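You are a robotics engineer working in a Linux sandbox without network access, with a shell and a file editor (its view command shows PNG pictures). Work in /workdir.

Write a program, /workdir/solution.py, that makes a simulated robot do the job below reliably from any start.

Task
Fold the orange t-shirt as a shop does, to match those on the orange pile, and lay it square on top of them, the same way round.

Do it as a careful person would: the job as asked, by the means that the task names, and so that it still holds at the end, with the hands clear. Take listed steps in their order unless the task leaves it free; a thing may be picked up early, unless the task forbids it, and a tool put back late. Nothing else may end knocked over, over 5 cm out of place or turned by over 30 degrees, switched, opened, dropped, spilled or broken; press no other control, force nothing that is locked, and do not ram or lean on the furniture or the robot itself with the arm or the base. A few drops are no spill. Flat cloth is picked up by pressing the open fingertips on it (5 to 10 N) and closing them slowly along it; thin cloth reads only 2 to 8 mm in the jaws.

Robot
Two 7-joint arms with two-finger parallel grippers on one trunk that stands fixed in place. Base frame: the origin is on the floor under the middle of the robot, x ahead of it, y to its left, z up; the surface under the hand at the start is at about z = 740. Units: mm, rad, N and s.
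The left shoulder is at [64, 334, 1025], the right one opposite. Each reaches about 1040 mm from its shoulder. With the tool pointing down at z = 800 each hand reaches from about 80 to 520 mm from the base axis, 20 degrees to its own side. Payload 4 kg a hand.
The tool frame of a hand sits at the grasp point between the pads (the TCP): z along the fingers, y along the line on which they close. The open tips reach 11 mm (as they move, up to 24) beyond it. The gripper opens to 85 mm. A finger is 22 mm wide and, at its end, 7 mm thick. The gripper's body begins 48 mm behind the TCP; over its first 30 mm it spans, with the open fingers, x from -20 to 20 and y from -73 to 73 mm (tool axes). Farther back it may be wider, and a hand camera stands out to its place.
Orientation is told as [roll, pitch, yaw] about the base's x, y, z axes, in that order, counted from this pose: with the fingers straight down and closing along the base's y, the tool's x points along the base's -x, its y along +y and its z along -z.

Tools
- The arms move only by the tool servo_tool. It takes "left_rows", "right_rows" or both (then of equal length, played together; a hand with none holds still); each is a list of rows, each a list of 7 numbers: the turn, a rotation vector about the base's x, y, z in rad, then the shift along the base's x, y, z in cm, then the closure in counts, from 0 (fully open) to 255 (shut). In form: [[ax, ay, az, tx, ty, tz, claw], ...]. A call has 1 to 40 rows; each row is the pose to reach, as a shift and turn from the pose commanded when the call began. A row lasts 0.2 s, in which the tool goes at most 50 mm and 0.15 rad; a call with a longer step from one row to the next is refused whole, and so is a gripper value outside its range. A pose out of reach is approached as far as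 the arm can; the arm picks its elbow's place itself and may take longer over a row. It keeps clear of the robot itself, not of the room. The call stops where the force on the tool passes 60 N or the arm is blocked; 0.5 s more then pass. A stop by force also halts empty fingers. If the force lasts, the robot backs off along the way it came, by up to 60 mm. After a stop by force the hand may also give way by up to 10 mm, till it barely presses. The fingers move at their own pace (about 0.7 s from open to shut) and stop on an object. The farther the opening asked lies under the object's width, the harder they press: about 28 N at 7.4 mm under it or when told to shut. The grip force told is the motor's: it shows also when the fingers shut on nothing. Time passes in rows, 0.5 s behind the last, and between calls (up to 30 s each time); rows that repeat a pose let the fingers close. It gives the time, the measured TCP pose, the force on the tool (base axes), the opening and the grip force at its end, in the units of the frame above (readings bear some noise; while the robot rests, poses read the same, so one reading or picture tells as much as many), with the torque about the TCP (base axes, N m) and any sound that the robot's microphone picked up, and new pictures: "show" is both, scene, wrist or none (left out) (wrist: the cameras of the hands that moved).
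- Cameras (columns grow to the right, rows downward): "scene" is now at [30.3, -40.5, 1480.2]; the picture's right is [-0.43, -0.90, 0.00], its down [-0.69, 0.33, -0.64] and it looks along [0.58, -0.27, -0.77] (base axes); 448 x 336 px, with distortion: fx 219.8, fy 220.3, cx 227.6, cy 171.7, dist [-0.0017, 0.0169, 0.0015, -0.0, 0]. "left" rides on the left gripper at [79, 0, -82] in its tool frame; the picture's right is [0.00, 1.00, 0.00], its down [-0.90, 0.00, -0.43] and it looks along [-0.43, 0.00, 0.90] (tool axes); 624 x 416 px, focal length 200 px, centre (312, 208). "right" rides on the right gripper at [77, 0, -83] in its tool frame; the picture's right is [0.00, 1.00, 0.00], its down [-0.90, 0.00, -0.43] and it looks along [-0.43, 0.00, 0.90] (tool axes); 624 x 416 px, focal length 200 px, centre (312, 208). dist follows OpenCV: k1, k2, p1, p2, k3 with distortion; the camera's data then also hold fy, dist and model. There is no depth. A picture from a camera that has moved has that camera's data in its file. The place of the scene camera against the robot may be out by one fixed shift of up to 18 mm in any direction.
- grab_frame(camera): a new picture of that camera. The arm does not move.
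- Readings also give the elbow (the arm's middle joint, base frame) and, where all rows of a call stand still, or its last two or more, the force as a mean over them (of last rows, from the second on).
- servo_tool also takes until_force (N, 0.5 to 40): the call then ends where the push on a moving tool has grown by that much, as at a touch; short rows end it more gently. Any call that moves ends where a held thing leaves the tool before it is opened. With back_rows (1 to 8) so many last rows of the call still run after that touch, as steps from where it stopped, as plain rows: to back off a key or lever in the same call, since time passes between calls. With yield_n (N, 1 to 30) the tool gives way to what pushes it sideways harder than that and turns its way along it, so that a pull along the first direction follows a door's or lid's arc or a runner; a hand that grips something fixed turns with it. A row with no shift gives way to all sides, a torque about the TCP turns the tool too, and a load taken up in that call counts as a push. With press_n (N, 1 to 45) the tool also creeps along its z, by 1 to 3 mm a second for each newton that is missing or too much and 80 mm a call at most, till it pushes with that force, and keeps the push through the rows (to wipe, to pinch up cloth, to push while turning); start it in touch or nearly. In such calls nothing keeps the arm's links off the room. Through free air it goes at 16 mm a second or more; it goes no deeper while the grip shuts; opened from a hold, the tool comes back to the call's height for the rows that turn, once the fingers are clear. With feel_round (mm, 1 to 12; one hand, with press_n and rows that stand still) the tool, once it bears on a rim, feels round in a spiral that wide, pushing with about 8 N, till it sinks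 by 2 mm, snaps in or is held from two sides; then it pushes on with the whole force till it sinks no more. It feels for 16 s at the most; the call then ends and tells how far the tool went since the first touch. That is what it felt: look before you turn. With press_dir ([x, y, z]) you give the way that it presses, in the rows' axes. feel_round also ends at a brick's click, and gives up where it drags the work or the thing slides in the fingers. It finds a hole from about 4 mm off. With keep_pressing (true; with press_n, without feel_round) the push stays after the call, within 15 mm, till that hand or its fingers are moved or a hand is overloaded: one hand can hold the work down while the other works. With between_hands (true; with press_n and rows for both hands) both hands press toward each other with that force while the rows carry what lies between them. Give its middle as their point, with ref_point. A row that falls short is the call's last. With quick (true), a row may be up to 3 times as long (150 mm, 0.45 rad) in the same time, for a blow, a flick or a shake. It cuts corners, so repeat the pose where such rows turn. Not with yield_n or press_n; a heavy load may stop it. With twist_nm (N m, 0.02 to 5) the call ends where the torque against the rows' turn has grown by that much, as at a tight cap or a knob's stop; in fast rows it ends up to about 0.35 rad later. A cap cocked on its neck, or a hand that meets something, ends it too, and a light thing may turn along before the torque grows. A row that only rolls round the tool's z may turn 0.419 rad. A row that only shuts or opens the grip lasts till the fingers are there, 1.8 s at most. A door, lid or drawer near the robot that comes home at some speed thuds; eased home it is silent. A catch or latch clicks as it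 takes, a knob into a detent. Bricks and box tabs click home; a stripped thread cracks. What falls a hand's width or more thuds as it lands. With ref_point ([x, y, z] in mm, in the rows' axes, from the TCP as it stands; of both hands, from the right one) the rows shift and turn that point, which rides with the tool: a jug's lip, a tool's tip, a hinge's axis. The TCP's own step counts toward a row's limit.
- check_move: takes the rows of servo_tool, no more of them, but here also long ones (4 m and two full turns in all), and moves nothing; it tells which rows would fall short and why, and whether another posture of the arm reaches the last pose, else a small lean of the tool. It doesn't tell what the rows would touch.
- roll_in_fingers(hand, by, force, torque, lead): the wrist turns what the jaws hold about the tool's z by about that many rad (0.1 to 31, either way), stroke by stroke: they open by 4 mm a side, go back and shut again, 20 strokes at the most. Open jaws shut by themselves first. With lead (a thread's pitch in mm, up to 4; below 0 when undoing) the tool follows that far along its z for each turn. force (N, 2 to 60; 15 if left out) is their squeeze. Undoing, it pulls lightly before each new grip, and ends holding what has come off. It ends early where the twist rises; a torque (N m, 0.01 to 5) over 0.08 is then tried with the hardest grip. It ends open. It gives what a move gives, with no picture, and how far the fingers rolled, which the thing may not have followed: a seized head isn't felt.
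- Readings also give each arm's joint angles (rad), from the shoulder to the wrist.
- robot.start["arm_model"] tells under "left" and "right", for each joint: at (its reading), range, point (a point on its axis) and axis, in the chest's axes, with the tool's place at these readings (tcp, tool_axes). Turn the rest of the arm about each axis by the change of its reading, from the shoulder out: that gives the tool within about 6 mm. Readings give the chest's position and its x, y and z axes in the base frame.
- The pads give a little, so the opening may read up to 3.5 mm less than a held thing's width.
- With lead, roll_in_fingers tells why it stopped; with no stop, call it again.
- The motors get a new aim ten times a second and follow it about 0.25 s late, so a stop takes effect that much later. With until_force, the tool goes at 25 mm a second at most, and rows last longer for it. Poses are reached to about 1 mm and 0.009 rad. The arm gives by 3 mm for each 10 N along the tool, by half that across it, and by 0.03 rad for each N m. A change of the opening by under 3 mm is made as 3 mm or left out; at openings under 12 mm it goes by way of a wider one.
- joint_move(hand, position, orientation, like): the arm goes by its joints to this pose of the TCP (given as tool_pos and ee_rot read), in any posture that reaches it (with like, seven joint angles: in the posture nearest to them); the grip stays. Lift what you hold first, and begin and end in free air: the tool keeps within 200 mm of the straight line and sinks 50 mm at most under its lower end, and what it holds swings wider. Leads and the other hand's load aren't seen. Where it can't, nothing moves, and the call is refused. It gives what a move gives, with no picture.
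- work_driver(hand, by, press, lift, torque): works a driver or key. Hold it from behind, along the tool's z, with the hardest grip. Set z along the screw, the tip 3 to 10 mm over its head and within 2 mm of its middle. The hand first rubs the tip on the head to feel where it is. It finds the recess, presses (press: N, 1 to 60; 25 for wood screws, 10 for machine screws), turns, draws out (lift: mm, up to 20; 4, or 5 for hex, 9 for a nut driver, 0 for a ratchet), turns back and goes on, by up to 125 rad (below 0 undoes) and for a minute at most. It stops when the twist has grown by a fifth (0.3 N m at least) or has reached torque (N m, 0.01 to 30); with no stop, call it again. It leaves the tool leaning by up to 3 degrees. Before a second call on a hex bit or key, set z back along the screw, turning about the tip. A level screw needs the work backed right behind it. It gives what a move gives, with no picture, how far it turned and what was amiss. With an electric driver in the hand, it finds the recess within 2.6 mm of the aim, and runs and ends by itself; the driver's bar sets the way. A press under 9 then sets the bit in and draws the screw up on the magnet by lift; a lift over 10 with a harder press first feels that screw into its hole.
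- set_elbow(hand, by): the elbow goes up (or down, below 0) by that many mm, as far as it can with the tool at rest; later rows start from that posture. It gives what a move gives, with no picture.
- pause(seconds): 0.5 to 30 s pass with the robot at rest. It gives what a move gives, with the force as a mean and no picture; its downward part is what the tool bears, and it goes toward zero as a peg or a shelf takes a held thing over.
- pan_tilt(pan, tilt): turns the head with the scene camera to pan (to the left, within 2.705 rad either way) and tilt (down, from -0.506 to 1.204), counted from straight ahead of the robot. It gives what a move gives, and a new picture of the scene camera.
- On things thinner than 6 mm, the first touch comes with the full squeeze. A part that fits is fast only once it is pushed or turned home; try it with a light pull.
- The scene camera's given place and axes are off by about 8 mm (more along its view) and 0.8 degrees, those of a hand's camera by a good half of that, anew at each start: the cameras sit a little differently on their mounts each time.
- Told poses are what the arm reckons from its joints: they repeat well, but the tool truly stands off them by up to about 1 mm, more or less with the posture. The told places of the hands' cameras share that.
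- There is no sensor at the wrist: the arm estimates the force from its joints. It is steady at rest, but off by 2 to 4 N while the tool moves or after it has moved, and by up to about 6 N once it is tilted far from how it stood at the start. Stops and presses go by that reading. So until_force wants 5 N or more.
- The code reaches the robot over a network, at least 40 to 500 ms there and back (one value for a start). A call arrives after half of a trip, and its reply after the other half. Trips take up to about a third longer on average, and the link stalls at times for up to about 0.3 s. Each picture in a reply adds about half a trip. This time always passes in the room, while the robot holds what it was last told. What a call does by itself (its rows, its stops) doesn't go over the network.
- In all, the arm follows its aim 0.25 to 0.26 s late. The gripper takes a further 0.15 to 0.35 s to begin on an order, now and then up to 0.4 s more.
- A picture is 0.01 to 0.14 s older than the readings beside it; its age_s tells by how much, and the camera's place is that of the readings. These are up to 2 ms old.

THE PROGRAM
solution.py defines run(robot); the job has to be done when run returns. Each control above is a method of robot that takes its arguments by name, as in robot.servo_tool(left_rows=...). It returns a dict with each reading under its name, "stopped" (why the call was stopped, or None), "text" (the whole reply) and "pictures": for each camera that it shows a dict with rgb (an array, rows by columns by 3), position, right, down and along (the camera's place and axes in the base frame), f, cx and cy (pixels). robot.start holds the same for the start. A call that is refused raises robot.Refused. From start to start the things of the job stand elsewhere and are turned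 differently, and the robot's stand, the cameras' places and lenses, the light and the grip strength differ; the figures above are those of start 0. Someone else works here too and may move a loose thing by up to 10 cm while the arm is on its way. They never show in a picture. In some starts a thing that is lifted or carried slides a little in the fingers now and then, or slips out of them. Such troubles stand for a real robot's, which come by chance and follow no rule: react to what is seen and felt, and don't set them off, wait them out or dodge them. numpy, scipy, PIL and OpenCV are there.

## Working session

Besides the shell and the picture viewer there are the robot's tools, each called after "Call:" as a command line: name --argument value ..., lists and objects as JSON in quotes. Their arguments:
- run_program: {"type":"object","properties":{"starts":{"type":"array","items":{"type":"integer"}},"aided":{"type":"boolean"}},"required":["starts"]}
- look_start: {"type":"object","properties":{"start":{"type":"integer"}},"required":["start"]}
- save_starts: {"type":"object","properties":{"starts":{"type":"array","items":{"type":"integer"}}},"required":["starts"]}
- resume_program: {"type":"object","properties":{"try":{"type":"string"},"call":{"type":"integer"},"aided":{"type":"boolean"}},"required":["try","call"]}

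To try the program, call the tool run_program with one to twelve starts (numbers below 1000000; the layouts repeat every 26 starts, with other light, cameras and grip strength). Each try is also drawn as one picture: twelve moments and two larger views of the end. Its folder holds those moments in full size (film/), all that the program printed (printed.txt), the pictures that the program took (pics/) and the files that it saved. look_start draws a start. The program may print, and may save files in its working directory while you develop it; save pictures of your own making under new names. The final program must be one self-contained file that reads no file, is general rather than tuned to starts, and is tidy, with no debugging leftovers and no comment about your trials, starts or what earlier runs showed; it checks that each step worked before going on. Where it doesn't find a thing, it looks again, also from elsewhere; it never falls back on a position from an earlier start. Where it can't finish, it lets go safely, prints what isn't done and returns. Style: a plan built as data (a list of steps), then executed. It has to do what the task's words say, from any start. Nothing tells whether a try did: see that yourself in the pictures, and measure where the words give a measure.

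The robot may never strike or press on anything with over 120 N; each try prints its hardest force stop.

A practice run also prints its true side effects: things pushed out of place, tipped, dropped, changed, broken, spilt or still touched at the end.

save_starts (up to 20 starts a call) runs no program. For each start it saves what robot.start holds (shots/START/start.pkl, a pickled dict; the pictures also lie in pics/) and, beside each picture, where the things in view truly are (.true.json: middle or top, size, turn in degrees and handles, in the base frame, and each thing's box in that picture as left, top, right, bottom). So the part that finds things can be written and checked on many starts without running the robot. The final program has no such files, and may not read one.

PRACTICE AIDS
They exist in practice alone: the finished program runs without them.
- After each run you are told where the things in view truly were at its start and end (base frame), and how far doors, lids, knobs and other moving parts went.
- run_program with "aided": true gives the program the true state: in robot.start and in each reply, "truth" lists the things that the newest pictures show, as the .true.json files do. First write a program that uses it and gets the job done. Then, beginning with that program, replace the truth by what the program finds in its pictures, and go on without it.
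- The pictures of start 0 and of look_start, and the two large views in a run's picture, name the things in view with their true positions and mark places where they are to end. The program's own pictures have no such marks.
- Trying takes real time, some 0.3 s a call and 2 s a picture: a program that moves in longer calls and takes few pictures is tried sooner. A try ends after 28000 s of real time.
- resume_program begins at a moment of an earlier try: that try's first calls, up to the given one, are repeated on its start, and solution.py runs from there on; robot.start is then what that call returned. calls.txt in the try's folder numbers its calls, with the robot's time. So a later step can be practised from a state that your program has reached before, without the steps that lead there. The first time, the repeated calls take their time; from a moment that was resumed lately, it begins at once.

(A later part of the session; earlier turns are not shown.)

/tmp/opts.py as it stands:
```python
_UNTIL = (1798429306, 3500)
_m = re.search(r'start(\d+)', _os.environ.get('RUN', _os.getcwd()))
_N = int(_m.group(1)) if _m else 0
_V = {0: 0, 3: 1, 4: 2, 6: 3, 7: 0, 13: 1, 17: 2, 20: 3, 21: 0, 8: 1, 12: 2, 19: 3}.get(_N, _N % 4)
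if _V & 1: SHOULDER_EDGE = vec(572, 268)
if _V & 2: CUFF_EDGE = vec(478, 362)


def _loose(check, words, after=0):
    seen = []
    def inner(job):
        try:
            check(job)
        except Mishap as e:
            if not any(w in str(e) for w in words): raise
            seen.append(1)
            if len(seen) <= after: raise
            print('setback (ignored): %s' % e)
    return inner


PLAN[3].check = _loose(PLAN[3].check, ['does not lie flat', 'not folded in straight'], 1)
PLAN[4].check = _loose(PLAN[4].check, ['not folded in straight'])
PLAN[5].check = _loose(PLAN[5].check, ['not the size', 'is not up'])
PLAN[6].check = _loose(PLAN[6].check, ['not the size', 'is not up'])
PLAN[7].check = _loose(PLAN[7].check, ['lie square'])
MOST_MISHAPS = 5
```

Call:
run_program --starts '[0,3,4,6,7,13,17,20,21,8,12,19]' --aided true

```text
start 0: the program ran to its end; ended at 353 s after 112 calls; force stops 0; side effects: cs pile was pushed out of place; picture: runs/027_start0/film.png
truly, at the start (base frame, mm): orange t-shirt middle [545.0, -279.0, 781.0], its own corners (two of the hem, then the upper outer ends) [[420.0, -210.0, 742.0], [549.0, -261.0, 741.0], [445.0, -338.0, 743.0], [492.0, -188.0, 741.0]], the middle of its top edge [680.0, -315.0, 749.0], 13% lying open; folded orange t-shirt middle [466.0, -762.0, 769.0], turned -89.0 degrees
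truly, at the end (base frame, mm): orange t-shirt middle [453.0, -749.0, 790.0], its own corners (two of the hem, then the upper outer ends) [[554.0, -738.0, 794.0], [543.0, -786.0, 785.0], [557.0, -827.0, 783.0], [447.0, -708.0, 788.0]], the middle of its top edge [657.0, -749.0, 773.0], 31% lying open; folded orange t-shirt middle [463.0, -748.0, 769.0], turned -91.0 degrees; folded orange t-shirt middle [467.0, -651.0, 749.0], turned -97.0 degrees
setback: the pile is not in line with the folded shirt
setback: the pile is not in line with the folded shirt
setback: the pile is not in line with the folded shirt
setback: the pile is not in line with the folded shirt
done

start 3: the program ran to its end; ended at 280 s after 81 calls; force stops 0; side effects: cs tee is still touched; picture: runs/027_start3/film.png
truly, at the start (base frame, mm): orange t-shirt middle [611.0, -128.0, 781.0], its own corners (two of the hem, then the upper outer ends) [[469.0, -143.0, 742.0], [604.0, -111.0, 741.0], [564.0, -233.0, 743.0], [516.0, -84.0, 741.0]], the middle of its top edge [743.0, -79.0, 749.0], 13% lying open
truly, at the end (base frame, mm): orange t-shirt middle [832.0, 217.0, 748.0], its own corners (two of the hem, then the upper outer ends) [[878.0, -170.0, 742.0], [685.0, 7.0, 742.0], [789.0, 475.0, 742.0], [608.0, 210.0, 745.0]], the middle of its top edge [845.0, 479.0, 753.0], 52% lying open
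setback: the right hand has no cloth in it

start 4: the program ran to its end; ended at 362 s after 95 calls; force stops 0; side effects: cs pile was pushed out of place; cs tee is still touched; picture: runs/027_start4/film.png
truly, at the start (base frame, mm): orange t-shirt middle [420.0, 573.0, 781.0], its own corners (two of the hem, then the upper outer ends) [[278.0, 563.0, 742.0], [414.0, 590.0, 741.0], [369.0, 470.0, 743.0], [327.0, 620.0, 741.0]], the middle of its top edge [554.0, 617.0, 749.0], 13% lying open; folded orange t-shirt middle [417.0, 88.0, 769.0], turned -89.0 degrees; folded orange t-shirt middle [422.0, 92.0, 749.0], turned -91.0 degrees
truly, at the end (base frame, mm): orange t-shirt middle [728.0, 477.0, 761.0], its own corners (two of the hem, then the upper outer ends) [[475.0, 656.0, 742.0], [431.0, 249.0, 744.0], [862.0, 128.0, 836.0], [880.0, 833.0, 831.0]], the middle of its top edge [751.0, 481.0, 746.0], 68% lying open

start 6: the program ran to its end; ended at 294 s after 93 calls; force stops 0; side effects: none; picture: runs/027_start6/film.png
truly, at the start (base frame, mm): orange t-shirt middle [645.0, 393.0, 781.0], its own corners (two of the hem, then the upper outer ends) [[517.0, 455.0, 742.0], [648.0, 411.0, 741.0], [550.0, 328.0, 743.0], [587.0, 481.0, 741.0]], the middle of its top edge [783.0, 365.0, 749.0], 13% lying open; folded orange t-shirt middle [566.0, -63.0, 769.0], turned -89.0 degrees; folded orange t-shirt middle [572.0, -58.0, 749.0], turned -91.0 degrees
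truly, at the end (base frame, mm): orange t-shirt middle [546.0, -71.0, 792.0], its own corners (two of the hem, then the upper outer ends) [[655.0, -122.0, 787.0], [656.0, -160.0, 786.0], [574.0, -126.0, 784.0], [553.0, -46.0, 788.0]], the middle of its top edge [736.0, -47.0, 781.0], 31% lying open; folded orange t-shirt middle [567.0, -63.0, 769.0], turned -88.0 degrees; folded orange t-shirt middle [566.0, -63.0, 749.0], turned -90.0 degrees
setback: the pile is not in line with the folded shirt
setback: the pile is not in line with the folded shirt
done

start 7: the program ran to its end; ended at 369 s after 108 calls; force stops 0; side effects: none; picture: runs/027_start7/film.png
truly, at the start (base frame, mm): orange t-shirt middle [449.0, 61.0, 781.0], its own corners (two of the hem, then the upper outer ends) [[309.0, 87.0, 742.0], [447.0, 79.0, 741.0], [374.0, -27.0, 743.0], [370.0, 130.0, 741.0]], the middle of its top edge [589.0, 70.0, 749.0], 13% lying open; folded orange t-shirt middle [466.0, -462.0, 769.0], turned -89.0 degrees; folded orange t-shirt middle [472.0, -458.0, 749.0], turned -91.0 degrees
truly, at the end (base frame, mm): orange t-shirt middle [514.0, 168.0, 754.0], its own corners (two of the hem, then the upper outer ends) [[518.0, 267.0, 748.0], [556.0, 284.0, 755.0], [602.0, 228.0, 770.0], [410.0, 220.0, 761.0]], the middle of its top edge [533.0, 358.0, 742.0], 30% lying open; folded orange t-shirt middle [472.0, -458.0, 769.0], turned -88.0 degrees; folded orange t-shirt middle [472.0, -458.0, 749.0], turned -90.0 degrees
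setback: the shirt lies face up
setback: the shirt is no longer in the hands
setback: the pile is not in line with the folded shirt
setback: the pile is not in line with the folded shirt
setback: the pile is not in line with the folded shirt
setback: the pile is not in line with the folded shirt
setback: the pile is not in line with the folded shirt
not done: set the pile in line with the shirt; draw the shirt onto the

start 13: the program ran to its end; ended at 245 s after 72 calls; force stops 0; side effects: none; picture: runs/027_start13/film.png
truly, at the start (base frame, mm): orange t-shirt middle [504.0, -94.0, 781.0], its own corners (two of the hem, then the upper outer ends) [[397.0, 1.0, 742.0], [512.0, -77.0, 741.0], [394.0, -130.0, 743.0], [472.0, 6.0, 741.0]], the middle of its top edge [629.0, -158.0, 749.0], 13% lying open; folded orange t-shirt middle [516.0, -513.0, 769.0], turned -89.0 degrees; folded orange t-shirt middle [522.0, -508.0, 749.0], turned -91.0 degrees
truly, at the end (base frame, mm): orange t-shirt middle [520.0, -519.0, 791.0], its own corners (two of the hem, then the upper outer ends) [[574.0, -527.0, 789.0], [573.0, -571.0, 788.0], [605.0, -579.0, 803.0], [549.0, -379.0, 780.0]], the middle of its top edge [679.0, -538.0, 783.0], 30% lying open; folded orange t-shirt middle [508.0, -510.0, 769.0], turned -88.0 degrees; folded orange t-shirt middle [514.0, -509.0, 749.0], turned -91.0 degrees
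setback (ignored): the sides are not folded in straight
setback (ignored): the folded shirt is not the size of those on the pi
setback (ignored): the shirt does not lie square on the pile
done

start 17: the program ran to its end; ended at 336 s after 105 calls; force stops 0; side effects: none; picture: runs/027_start17/film.png
truly, at the start (base frame, mm): orange t-shirt middle [487.0, 498.0, 781.0], its own corners (two of the hem, then the upper outer ends) [[350.0, 536.0, 742.0], [486.0, 516.0, 741.0], [404.0, 418.0, 743.0], [415.0, 574.0, 741.0]], the middle of its top edge [627.0, 494.0, 749.0], 13% lying open; folded orange t-shirt middle [516.0, -13.0, 769.0], turned -89.0 degrees; folded orange t-shirt middle [522.0, -8.0, 749.0], turned -91.0 degrees
truly, at the end (base frame, mm): orange t-shirt middle [510.0, -7.0, 791.0], its own corners (two of the hem, then the upper outer ends) [[611.0, 11.0, 787.0], [617.0, -70.0, 784.0], [603.0, -105.0, 802.0], [572.0, 134.0, 775.0]], the middle of its top edge [684.0, 6.0, 743.0], 30% lying open; folded orange t-shirt middle [491.0, -14.0, 769.0], turned -89.0 degrees; folded orange t-shirt middle [497.0, -12.0, 749.0], turned -90.0 degrees
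setback: stopped in row 18 (right hand): the arm was blocked (upper ar
setback: the shirt is not in sight
setback: the shirt is not in sight
setback: the pile is still in the way
setback: the shirt is not in sight
setback: the shirt is not in sight
setback: the shirt is not in sight
setback: the shirt is not in sight
not done: lay the shirt out face down; fold in the far side; fold in t

start 20: the program ran to its end; ended at 376 s after 114 calls; force stops 0; side effects: cs pile was pushed out of place; cs pile is still touched; picture: runs/027_start20/film.png
truly, at the start (base frame, mm): orange t-shirt middle [421.0, -482.0, 781.0], its own corners (two of the hem, then the upper outer ends) [[293.0, -419.0, 742.0], [424.0, -464.0, 741.0], [325.0, -546.0, 743.0], [364.0, -394.0, 741.0]], the middle of its top edge [559.0, -511.0, 749.0], 13% lying open
truly, at the end (base frame, mm): orange t-shirt middle [525.0, -322.0, 790.0], its own corners (two of the hem, then the upper outer ends) [[518.0, -217.0, 787.0], [608.0, -224.0, 785.0], [584.0, -308.0, 796.0], [486.0, -260.0, 788.0]], the middle of its top edge [573.0, -133.0, 780.0], 32% lying open; folded orange t-shirt middle [499.0, -303.0, 749.0], turned -20.0 degrees; folded orange t-shirt middle [518.0, -299.0, 768.0], turned -6.0 degrees
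setback: the fingers met something beside the pile
setback: the fingers met something beside the pile
setback: the fingers met something beside the pile
setback: the fingers met something beside the pile
setback: the fingers met something beside the pile
setback: the fingers met something beside the pile
setback: the fingers met something beside the pile
not done: put the pile back

start 21: the program ran to its end; ended at 292 s after 90 calls; force stops 0; side effects: none; picture: runs/027_start21/film.png
truly, at the start (base frame, mm): orange t-shirt middle [513.0, 13.0, 781.0], its own corners (two of the hem, then the upper outer ends) [[371.0, 23.0, 742.0], [509.0, 31.0, 741.0], [449.0, -82.0, 743.0], [427.0, 73.0, 741.0]], the middle of its top edge [652.0, 38.0, 749.0], 13% lying open; folded orange t-shirt middle [516.0, -412.0, 769.0], turned -89.0 degrees; folded orange t-shirt middle [522.0, -408.0, 749.0], turned -91.0 degrees
truly, at the end (base frame, mm): orange t-shirt middle [507.0, -412.0, 791.0], its own corners (two of the hem, then the upper outer ends) [[624.0, -404.0, 787.0], [633.0, -471.0, 785.0], [562.0, -509.0, 803.0], [526.0, -343.0, 788.0]], the middle of its top edge [692.0, -417.0, 781.0], 30% lying open; folded orange t-shirt middle [508.0, -412.0, 769.0], turned -88.0 degrees; folded orange t-shirt middle [515.0, -410.0, 749.0], turned -90.0 degrees
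setback: the far side is not folded in straight
setback: the shirt is no longer in the hands
done

start 8: the program ran to its end; ended at 290 s after 82 calls; force stops 0; side effects: none; picture: runs/027_start8/film.png
truly, at the start (base frame, mm): orange t-shirt middle [489.0, 350.0, 781.0], its own corners (two of the hem, then the upper outer ends) [[349.0, 377.0, 742.0], [487.0, 368.0, 741.0], [413.0, 264.0, 743.0], [411.0, 420.0, 741.0]], the middle of its top edge [629.0, 357.0, 749.0], 13% lying open; folded orange t-shirt middle [416.0, -112.0, 769.0], turned -89.0 degrees; folded orange t-shirt middle [422.0, -108.0, 749.0], turned -91.0 degrees
truly, at the end (base frame, mm): orange t-shirt middle [428.0, -116.0, 788.0], its own corners (two of the hem, then the upper outer ends) [[459.0, -126.0, 788.0], [475.0, -190.0, 785.0], [547.0, -225.0, 786.0], [543.0, -76.0, 781.0]], the middle of its top edge [624.0, -117.0, 742.0], 33% lying open; folded orange t-shirt middle [408.0, -115.0, 769.0], turned -88.0 degrees; folded orange t-shirt middle [409.0, -117.0, 749.0], turned -89.0 degrees
setback: stopped in row 7 (right hand): the arm was blocked (upper arm
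setback (ignored): the sides are not folded in straight
setback (ignored): the shirt does not lie square on the pile
done

start 12: the program ran to its end; ended at 316 s after 95 calls; force stops 0; side effects: none; picture: runs/027_start12/film.png
truly, at the start (base frame, mm): orange t-shirt middle [648.0, -216.0, 781.0], its own corners (two of the hem, then the upper outer ends) [[515.0, -166.0, 742.0], [649.0, -197.0, 741.0], [559.0, -289.0, 743.0], [583.0, -134.0, 741.0]], the middle of its top edge [788.0, -231.0, 749.0], 13% lying open; folded orange t-shirt middle [566.0, -712.0, 769.0], turned -89.0 degrees; folded orange t-shirt middle [572.0, -708.0, 749.0], turned -91.0 degrees
truly, at the end (base frame, mm): orange t-shirt middle [582.0, -706.0, 792.0], its own corners (two of the hem, then the upper outer ends) [[679.0, -653.0, 788.0], [694.0, -765.0, 786.0], [687.0, -775.0, 805.0], [601.0, -677.0, 791.0]], the middle of its top edge [772.0, -678.0, 759.0], 30% lying open; folded orange t-shirt middle [573.0, -706.0, 769.0], turned -83.0 degrees; folded orange t-shirt middle [572.0, -673.0, 749.0], turned -84.0 degrees
setback: stopped in row 3 (right hand): the held thing left the tool; 
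done

start 19: the program ran to its end; ended at 332 s after 89 calls; force stops 0; side effects: none; picture: runs/027_start19/film.png
truly, at the start (base frame, mm): orange t-shirt middle [553.0, 111.0, 781.0], its own corners (two of the hem, then the upper outer ends) [[424.0, 173.0, 742.0], [556.0, 129.0, 741.0], [457.0, 47.0, 743.0], [495.0, 199.0, 741.0]], the middle of its top edge [691.0, 83.0, 749.0], 13% lying open; folded orange t-shirt middle [466.0, -362.0, 769.0], turned -89.0 degrees; folded orange t-shirt middle [472.0, -358.0, 749.0], turned -91.0 degrees
truly, at the end (base frame, mm): orange t-shirt middle [459.0, -342.0, 790.0], its own corners (two of the hem, then the upper outer ends) [[559.0, -353.0, 787.0], [560.0, -420.0, 785.0], [543.0, -326.0, 798.0], [468.0, -215.0, 744.0]], the middle of its top edge [645.0, -322.0, 767.0], 30% lying open; folded orange t-shirt middle [452.0, -362.0, 769.0], turned -90.0 degrees; folded orange t-shirt middle [465.0, -361.0, 749.0], turned -91.0 degrees
setback (ignored): the shirt does not lie square on the pile
done
```

```bash
cd /workdir; ls; wc -l src/*; ls runs | tail -15; cat dev/opt1.py; cat dev/go.sh dev/mk.sh
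```

```text
dev
pics
runs
shots
solution.py
src
start0
   58 src/a_head.py
  280 src/b_arms.py
   90 src/c_moves.py
  161 src/c_sight.py
  187 src/d_shapes.py
  164 src/e_site.py
  482 src/f_job.py
   57 src/g_plan.py
 1479 total
026_start6
026_start7
026_start8
027_start0
027_start12
027_start13
027_start17
027_start19
027_start20
027_start21
027_start3
027_start4
027_start6
027_start7
027_start8
_m = re.search(r'start(\d+)', _os.environ.get('RUN', _os.getcwd()))
_N = int(_m.group(1)) if _m else 0
_V = {0: 0, 3: 1, 4: 2, 6: 3, 7: 0, 13: 1, 17: 2, 20: 3, 21: 0, 8: 1, 12: 2, 19: 3}.get(_N, _N % 4)
if _V & 1: SHOULDER_EDGE = vec(572, 268)
if _V & 2: CUFF_EDGE = vec(478, 362)


def _loose(check, words, after=0):
    seen = []
    def inner(job):
        try:
            check(job)
        except Mishap as e:
            if not any(w in str(e) for w in words): raise
            seen.append(1)
            if len(seen) <= after: raise
            print('setback (ignored): %s' % e)
    return inner


PLAN[3].check = _loose(PLAN[3].check, ['does not lie flat', 'not folded in straight'], 1)
PLAN[4].check = _loose(PLAN[4].check, ['not folded in straight'])
PLAN[5].check = _loose(PLAN[5].check, ['not the size', 'is not up'])
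PLAN[6].check = _loose(PLAN[6].check, ['not the size', 'is not up'])
PLAN[7].check = _loose(PLAN[7].check, ['lie square'])
MOST_MISHAPS = 5
#!/bin/bash
# go.sh limit_seconds [python lines...]: builds a logging solution.py
cd /workdir; L=$1; shift
{ echo "_UNTIL = ($(( $(date +%s) + L )), $L)"; for a in "$@"; do echo "$a"; done; } > /tmp/opts.py
dev/mk.sh dev/dbg.py /tmp/opts.py; python -c "import ast;ast.parse(open('solution.py').read())"; date
#!/bin/bash
# mk.sh [extra files]: builds solution.py
cd /workdir; cat src/a_head.py src/b_arms.py src/c_moves.py src/c_sight.py src/d_shapes.py src/e_site.py src/f_job.py src/g_plan.py "$@" > ${OUT:-solution.py}
```

```bash
cd /workdir; cat src/a_head* src/b_arms* src/c_moves*
```

```text
"""Shakes out a crumpled t-shirt, folds it shop style and lays it on the pile of folded ones.

Lengths are in mm and angles in degrees, in the base frame, unless a name says otherwise.
"""
import itertools
import math
import re
from dataclasses import dataclass, replace
from typing import Callable

import cv2
import numpy as np
from scipy import ndimage, optimize, stats
from scipy.spatial.transform import Rotation

LEFT, RIGHT = HANDS = ('left', 'right')
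X, Y = np.eye(2)
UP = np.array([0., 0., 1.])
TABLE_Z = 740.


class Mishap(Exception):
    """A step did not do what it should; the hands let go and the job is taken up again."""


def vec(*values):
    return np.array(values, float)


def norm(v):
    return float(np.linalg.norm(v))


def unit(v):
    return np.asarray(v, float) / max(norm(v), 1e-9)


def perp(v):
    return vec(-v[1], v[0])


def wrap(angle, period=360.):
    return (angle + period / 2) % period - period / 2


def bearing(v):
    return math.degrees(math.atan2(v[1], v[0]))


def toward(angle):
    return vec(math.cos(math.radians(angle)), math.sin(math.radians(angle)))


def above(xy, height):
    """The point that high over the table."""
    return vec(xy[0], xy[1], TABLE_Z + height)


# ---------------------------------------------------------------- arms

SHOULDER = {LEFT: vec(60, 335, 1025), RIGHT: vec(60, -335, 1025)}
SIDE = {LEFT: 1., RIGHT: -1.}
OTHER = {LEFT: RIGHT, RIGHT: LEFT}
UPPER_ARM, FOREARM, WRIST_TO_TCP = 420., 315., 309.
FINGERS_DOWN = np.diag([-1., 1., -1.])
ROW_SECONDS = 0.2
OPEN, SHUT = 85., 0.
LEANS = np.array([(a, b) for a in range(-120, 121, 8) for b in range(-120, 121, 8) if math.hypot(a, b) <= 120], float)


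@dataclass
class Aim:
    """Where the fingertips go. Yaw is the camera's side; lean swings the fingers from straight down."""
    tip: np.ndarray = None
    yaw: float = None
    lean: np.ndarray = None
    firm: bool = False
    gap: float = None


def tip_reach(gap):
    """How far the fingertips stand beyond the TCP at that opening."""
    return min(24., math.sqrt(57.15 ** 2 - (gap / 2 - 4.9) ** 2) - 32.)


def tool_axes(yaw, lean):
    lean = np.radians(np.asarray(lean, float))
    swing = Rotation.from_rotvec(np.stack([lean[..., 1], -lean[..., 0], 0 * lean[..., 0]], -1))
    return swing.as_matrix() @ Rotation.from_euler('z', yaw + 180, degrees=True).as_matrix() @ FINGERS_DOWN


def heading(hand, point):
    return bearing(np.asarray(point)[:2] - SHOULDER[hand][:2])


def nearest_yaw(hand, point, closing):
    """Of the two yaws that close the fingers along a line, the one with the camera away from the shoulder."""
    ahead = heading(hand, point)
    return ahead + wrap(bearing(closing) + 90 - ahead, 180)


def posture(hand, tip, axes):
    """Elbow-up joint angles (rad) for tool poses, with the wrist's distance and its level part from the shoulder."""
    wrist = tip - (WRIST_TO_TCP + 24) * axes[..., 2] - SHOULDER[hand]
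    level = np.maximum(np.hypot(wrist[..., 0], wrist[..., 1]), 1e-6)
    span = np.linalg.norm(wrist, axis=-1)
    d = np.clip(span, 150, UPPER_ARM + FOREARM - 1)
    shoulder = np.arctan2(level, wrist[..., 2]) - np.arccos((UPPER_ARM ** 2 + d * d - FOREARM ** 2) / (2 * UPPER_ARM * d))
    elbow = np.arccos((d * d - UPPER_ARM ** 2 - FOREARM ** 2) / (2 * UPPER_ARM * FOREARM))
    turn = np.arctan2(wrist[..., 1], wrist[..., 0])
    forearm = Rotation.from_euler('ZY', np.stack([turn, shoulder + elbow], -1)).as_matrix()
    m = np.swapaxes(forearm, -1, -2) @ axes
    roll = np.arctan2(m[..., 1, 2], m[..., 0, 2])
    bend = np.arccos(np.clip(m[..., 2, 2], -1, 1))
    spin = np.arctan2(-m[..., 2, 1], m[..., 2, 0])
    s = SIDE[hand]
    return np.stack([-s * turn, shoulder, 0 * turn, elbow, s * roll, bend, s * spin], -1), span, level


def strain(hand, tip, axes):
    """Zero for a pose that the arm takes with ease; about one where it nears a limit or the table."""
    joints, span, level = posture(hand, tip, axes)
    joints = np.degrees(joints)
    body = tip[2] - 75 * axes[..., 2, 2] - 65 * np.abs(axes[..., 2, 1]) - 22 * np.abs(axes[..., 2, 0])
    camera = tip[2] - 105 * axes[..., 2, 2] + 85 * axes[..., 2, 0] - 30 - 35 * np.abs(axes[..., 2, 1])
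    over = [(span - 700) / 22, (300 - span) / 35, (190 - level) / 70, (joints[..., 5] - 103) / 9,
            (28 - joints[..., 5]) / 14, (np.abs(joints[..., 4]) - 85) / 35, (np.abs(joints[..., 6]) - 140) / 22,
            (TABLE_Z + 14 - np.minimum(body, camera)) / 8]
    return sum(np.maximum(o, 0) ** 2 for o in over)


def skeleton(hand, tip, axes):
    """Points along the upper arm, forearm and hand in the elbow-up posture."""
    joints = posture(hand, tip, axes)[0]
    turn, tilt = -SIDE[hand] * joints[..., 0], joints[..., 1]
    elbow = SHOULDER[hand] + UPPER_ARM * np.stack([np.sin(tilt) * np.cos(turn), np.sin(tilt) * np.sin(turn), np.cos(tilt)], -1)
    wrist = tip - (WRIST_TO_TCP + 24) * axes[..., 2]
    links = [(SHOULDER[hand], elbow), (elbow, wrist), (wrist, tip - 60 * axes[..., 2])]
    return np.stack([a + share * (b - a) for a, b in links for share in (.25, .5, .75, 1.)], -2)


def crowding(points, others):
    """Zero while two arms' skeletons keep well apart; about one where the robot would soon refuse to go on."""
    apart = np.linalg.norm(points[..., :, None, :] - others[..., None, :, :], axis=-1).min((-1, -2))
    return np.maximum((205 - apart) / 35, 0) ** 2


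def least_strain(hand, tip):
    return float(strain(hand, tip, tool_axes(heading(hand, tip), LEANS)).min())


def choose_leans(hand, aims, others):
    """Leans along a path that keep the arm at ease and off the other one, near the wished ones and smooth.

    Returns the aims with those leans and the worst discomfort on the way."""
    options, pains, back = [np.array([aims[0].lean])], [None], []
    total = np.zeros(1)
    for last, aim, other in zip(aims, aims[1:], others[1:]):
        leans = np.array([aim.lean]) if aim.firm else np.vstack([aim.lean, LEANS])
        axes = tool_axes(aim.yaw, leans)
        pain, unwished = strain(hand, aim.tip, axes), np.sum((leans - aim.lean) ** 2, 1) / 40 ** 2
        keep = np.argsort(40 * pain + unwished)[:200]
        leans, pain = leans[keep], pain[keep]
        if other is not None:
            pain += crowding(skeleton(hand, aim.tip, axes[keep]), skeleton(OTHER[hand], other.tip, tool_axes(other.yaw, other.lean)))
        change = np.sum((leans[:, None] - options[-1]) ** 2, -1) / (3 * (norm(aim.tip - last.tip) + 30))
        back.append(np.argmin(change + total, 1))
        total = 40 * pain + unwished[keep] + np.min(change + total, 1)
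        options.append(leans)
        pains.append(pain)
    pick, chosen, worst = int(np.argmin(total)), [], 0.
    for k in range(len(aims) - 1, 0, -1):
        chosen.append(replace(aims[k], lean=options[k][pick]))
        worst = max(worst, pains[k][pick])
        pick = back[k - 1][pick]
    return [aims[0]] + chosen[::-1], worst


def blend(a, b, share):
    return Aim(a.tip + share * (b.tip - a.tip), a.yaw + share * (b.yaw - a.yaw), a.lean + share * (b.lean - a.lean),
               a.firm and b.firm if share < 1 else b.firm, a.gap + share * (b.gap - a.gap))


def complete(hand, last, aim):
    """Fills in what an Aim leaves open."""
    gap = last.gap if aim.gap is None else aim.gap
    if aim.tip is None:
        return replace(last, gap=gap)
    ahead = heading(hand, aim.tip)
    return Aim(np.array(aim.tip, float), last.yaw if aim.yaw is None else ahead + wrap(aim.yaw - ahead),
               np.zeros(2) if aim.lean is None else np.array(aim.lean, float), aim.firm, gap)


def route(start, legs):
    """Waypoints for each hand that moves, where each leg ends among them, and the worst discomfort.

    A leg maps hands to an Aim or a list of them, and may give a speed (mm/s) and a least number of rows."""
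    hands = [hand for hand in HANDS if any(hand in leg for leg in legs)]
    wished, ends = {hand: [start[hand]] for hand in hands}, []
    for leg in legs:
        lists = {h: leg[h] if isinstance(leg[h], list) else [leg[h]] for h in hands if h in leg}
        for k in range(max([len(aims) for aims in lists.values()], default=1)):
            lasts = {h: wished[h][-1] for h in hands}
            goals = {h: complete(h, lasts[h], lists[h][k] if h in lists else Aim()) for h in hands}
            parts = max(1, math.ceil(max(norm(goals[h].tip - lasts[h].tip) for h in hands) / 100))
            for h in hands:
                wished[h] += [blend(lasts[h], goals[h], (i + 1) / parts) for i in range(parts)]
        ends.append(len(wished[hands[0]]) - 1)
    paths, worst = {h: [None if h in hands else start[h]] * (ends[-1] + 1) for h in HANDS}, {}
    for hand in hands + hands[:-1]:
        paths[hand], worst[hand] = choose_leans(hand, wished[hand], paths[OTHER[hand]])
    return {hand: paths[hand] for hand in hands}, ends, max(worst.values())


class Arms:
    """Turns fingertip paths into servo rows and keeps track of what was commanded."""

    def __init__(self, robot):
        self.robot = robot
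        self.reading = robot.start
        self.holding = set()
        self.aim = {}
        for hand in HANDS:
            self.adopt(hand, OPEN if self.gap(hand) > 80 else self.gap(hand))

    def gap(self, hand):
        return self.reading[hand + '_finger_gap']

    def tip(self, hand):
        return self.aim[hand].tip.copy()

    def adopt(self, hand, gap):
        """Takes the measured pose as the commanded one."""
        axes = Rotation.from_euler('xyz', self.reading[hand + '_ee_rot']).as_matrix() @ FINGERS_DOWN
        tip = np.array(self.reading[hand + '_tool_pos']) + tip_reach(gap) * axes[:, 2]
        lean = unit(axes[:2, 2]) * math.degrees(math.acos(np.clip(-axes[2, 2], -1, 1)))
        yaw = bearing((tool_axes(0, lean).T @ axes)[:2, 0] * vec(1, -1))
        ahead = heading(hand, tip)
        self.aim[hand] = Aim(tip, ahead + wrap(yaw - ahead), lean, True, gap)

    @staticmethod
    def pose(aim):
        axes = tool_axes(aim.yaw, aim.lean)
        return aim.tip - tip_reach(aim.gap) * axes[:, 2], axes

    def miss(self, hand):
        position, axes = self.pose(self.aim[hand])
        reached = Rotation.from_euler('xyz', self.reading[hand + '_ee_rot']).as_matrix() @ FINGERS_DOWN
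        return norm(position - self.reading[hand + '_tool_pos']) + 100 * Rotation.from_matrix(axes @ reached.T).magnitude()

    def swing_to(self, hand, aim):
        """Goes to a pose in free air by the joints, ending with the elbow up."""
        position, axes = self.pose(aim)
        self.reading = self.robot.joint_move(
            hand=hand, position=position.tolist(),
            orientation=Rotation.from_matrix(axes @ FINGERS_DOWN).as_euler('xyz').tolist(),
            like=posture(hand, aim.tip, axes)[0].tolist())
        self.adopt(hand, self.aim[hand].gap)

    def settle(self):
        """Brings back an arm that has drifted from its elbow-up posture toward its limits or the other arm."""
        for hand, aim in self.aim.items():
            axes = self.pose(aim)[1]
            off = np.abs(posture(hand, aim.tip, axes)[0] - self.reading[hand + '_joint angles'])
            sunk = skeleton(hand, aim.tip, axes)[3, 2] - self.reading[hand + '_elbow'][2]
            if max(off[0], off[4]) > 1.7 and hand not in self.holding and aim.tip[2] > TABLE_Z + 150:
                self.swing_to(hand, aim)
            elif sunk > 15:
                self.reading = self.robot.set_elbow(hand=hand, by=float(sunk))

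    def plan(self, legs):
        """The aims of the rows, one for each 0.2 s."""
        paths, ends, _ = route(self.aim, legs)
        hands = list(paths)
        rows = {hand: [] for hand in hands}
        for leg, first, last in zip(legs, [0] + ends, ends):
            speed = leg.get('speed', 420.)
            clock = np.cumsum([0.] + [max(self.seconds(paths[h][i], paths[h][i + 1], speed) for h in hands)
                                      for i in range(first, last)])
            count = max(leg.get('rows', 1), math.ceil(clock[-1] / ROW_SECONDS - 0.01))
            for place in np.interp(np.linspace(0, clock[-1], count + 1)[1:], clock, np.arange(first, last + 1)):
                i = min(int(place), last - 1)
                for hand in hands:
                    row = blend(paths[hand][i], paths[hand][i + 1], place - i)
                    rows[hand].append(row if leg.get('ramp') else replace(row, gap=paths[hand][last].gap))
        return rows

    def seconds(self, a, b, speed):
        (p, r), (q, s) = self.pose(a), self.pose(replace(b, gap=a.gap))
        turn = max(Rotation.from_matrix(s @ r.T).magnitude(), math.radians(abs(b.yaw - a.yaw)))
        return max(norm(b.tip - a.tip) / speed, norm(q - p) / 600, turn / 1.1, 1e-4)

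    def move(self, *legs, slack=22., **options):
        """Plays the legs. Raises Mishap where a hand ends short of its place, is stopped or loses the cloth."""
        rows, setbacks = self.plan(legs), 0
        goals = {hand: aims[-1] for hand, aims in rows.items()}
        while True:
            count = len(next(iter(rows.values())))
            done = self.play({hand: aims[:40] for hand, aims in rows.items()},
                             {name: value for name, value in options.items() if name != 'show' or count <= 40})
            if done == count or self.reading['stopped'] or setbacks > 4:
                break
            rows = {hand: aims[done:] for hand, aims in rows.items()}
            if done < min(count, 40):
                setbacks += 1
                self.settle()
                rows = self.plan([{'ramp': True, 'speed': 250, **{hand: aims[::-3][::-1] for hand, aims in rows.items()}}])
        if 'until_force' not in options:
            for hand, goal in goals.items():
                if norm(self.tip(hand) - goal.tip) > slack or abs(self.gap(hand) - goal.gap) > 25:
                    raise Mishap(self.reading['stopped'] or f'the {hand} hand fell short of its place')
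        return self.reading

    def play(self, rows, options):
        """Makes one servo call and returns how many of its rows were played."""
        call = dict(options)
        for hand, aims in rows.items():
            poses = [self.pose(aim) for aim in [self.aim[hand]] + aims]
            call[hand + '_rows'] = [
                [*Rotation.from_matrix(r @ poses[0][1].T).as_rotvec().tolist(), *((p - poses[0][0]) / 10).tolist(),
                 int(np.clip(round(255 * (1 - aim.gap / OPEN)), 0, 255))] for (p, r), aim in zip(poses[1:], aims)]
            if any(norm(q - p) > 49 or Rotation.from_matrix(s @ r.T).magnitude() > 0.147
                   for (p, r), (q, s) in zip(poses, poses[1:])):
                call['quick'] = True
        self.reading = self.robot.servo_tool(**call)
        cut = [int(row) for row in re.findall(r'out of reach[^\n]*?row (\d+)', self.reading['text'])]
        done = min(cut + [len(aims) for aims in rows.values()])
        for hand, aims in rows.items():
            self.aim[hand] = replace(aims[done - 1], firm=True)
            if self.reading['stopped']:
                self.adopt(hand, SHUT if self.gap(hand) < 12 else self.gap(hand))
            elif cut or self.miss(hand) > 14:
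                self.adopt(hand, self.aim[hand].gap)
        lost = [hand for hand in self.holding if self.aim[hand].gap == SHUT and self.gap(hand) < .6]
        if lost:
            self.holding -= set(lost)
            raise Mishap(f'the {lost[0]} hand has no cloth in it')
        return done


# ---------------------------------------------------------------- handling cloth

@dataclass
class Grip:
    """A pinch at `point`: one finger stands there while the other sweeps in from outside.

    `outs` lists the bearings from which it may come, each with what it counts against it."""
    point: np.ndarray
    outs: list
    gap: float
    floor: float = 0.


def contact_options(hand, grip):
    """Aims for a grip, which lean only so that both fingertips stay level, with their costs and skeletons."""
    tip, tilts = above(grip.point, grip.floor - 2.), np.arange(-64., 65., 4.)
    options, costs, points = [], [], []
    for (out, penalty), quarter in itertools.product(grip.outs, (90, -90)):
        yaw = out + quarter
        leans = tilts[:, None] * toward(yaw)
        axes = tool_axes(yaw, leans)
        options += [(Aim(tip + 11 * abs(math.sin(math.radians(tilt))) * UP, yaw, lean, True), toward(out))
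                    for tilt, lean in zip(tilts, leans)]
        costs.append(penalty + 40 * strain(hand, tip + 12 * UP, axes) + (tilts / 40) ** 2
                     + (wrap(yaw - heading(hand, tip)) / 150) ** 2)
        points.append(skeleton(hand, tip, axes))
    costs, points = np.concatenate(costs), np.concatenate(points)
    keep = np.argsort(costs)[:90]
    return [options[k] for k in keep], costs[keep], points[keep]


def contacts(grips):
    """The easiest aim and way out for one grip or two at once, and what they cost."""
    options = {hand: contact_options(hand, grip) for hand, grip in grips.items()}
    if len(options) == 1:
        (hand, (choices, costs, _)), = options.items()
        return {hand: choices[0]}, float(costs[0])
    (lefts, left_costs, left_points), (rights, right_costs, right_points) = options[LEFT], options[RIGHT]
    costs = left_costs[:, None] + right_costs + 20 * crowding(left_points[:, None], right_points[None])
    i, j = np.unravel_index(np.argmin(costs), costs.shape)
    return {LEFT: lefts[i], RIGHT: rights[j]}, float(costs.min())


def pinch(arms, grips):
    """Presses the open fingertips on the cloth, closes them along it and lifts a little.

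    A hand that gets too little cloth tries again farther in."""
    aims = contacts(grips)[0]
    missing = list(grips)
    for deeper, enough in ((0., 1.5), (12., 1.), (26., .6)):
        high, over, near, down, shut, up = {}, {}, {'speed': 200}, {'speed': 45}, {'ramp': True, 'rows': 4}, {'speed': 150}
        for hand in missing:
            (aim, out), gap = aims[hand], min(grips[hand].gap + deeper, OPEN)
            end = aim.tip - np.append(out, 0) * deeper
            start = end + np.append(out, 0) * gap / 2
            high[hand] = replace(aim, tip=start + 190 * UP, firm=False, gap=gap) if not deeper else Aim(gap=gap)
            over[hand] = replace(aim, tip=start + 80 * UP)
            near[hand] = replace(aim, tip=start + 12 * UP)
            down[hand] = replace(aim, tip=start)
            shut[hand] = replace(aim, tip=end, gap=SHUT)
            up[hand] = replace(aim, tip=end + 25 * UP)
        arms.move({'rows': 3, **high}, over, slack=150.)
        arms.settle()
        if any(norm(arms.tip(hand) - aim.tip) > 10 for hand, aim in over.items()):
            arms.move(over)
        arms.move(near, down, shut, {'rows': 3}, up, slack=35.)
        arms.holding |= {hand for hand in missing if arms.gap(hand) >= enough}
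        missing = [hand for hand in missing if hand not in arms.holding]
        if not missing:
            return
    raise Mishap(f'the {missing[0]} hand got no cloth')


def arc(start, end, rise, heights, steps=8):
    """Aims along the half ellipse on which an edge goes over, between two heights."""
    angles = np.linspace(0, math.pi, steps + 1)[1:]
    return [Aim(above(start + share * (end - start), heights[0] + share * (heights[1] - heights[0]) + rise * math.sin(angle)))
            for angle, share in zip(angles, (1 - np.cos(angles)) / 2)]


def release(arms, way):
    """The legs that open the fingers a little and draw them off the cloth's edge along `way`."""
    hands, arms.holding = arms.holding, set()

    def shifted(along, up):
        return {hand: replace(arms.aim[hand], tip=arms.tip(hand) + np.append(way * along, up), gap=None, firm=up < 50)
                for hand in hands}
    return [{'rows': 3, **{hand: Aim(gap=30.) for hand in hands}}, {'speed': 120, **shifted(35, 6)}, shifted(45, 100)]
```

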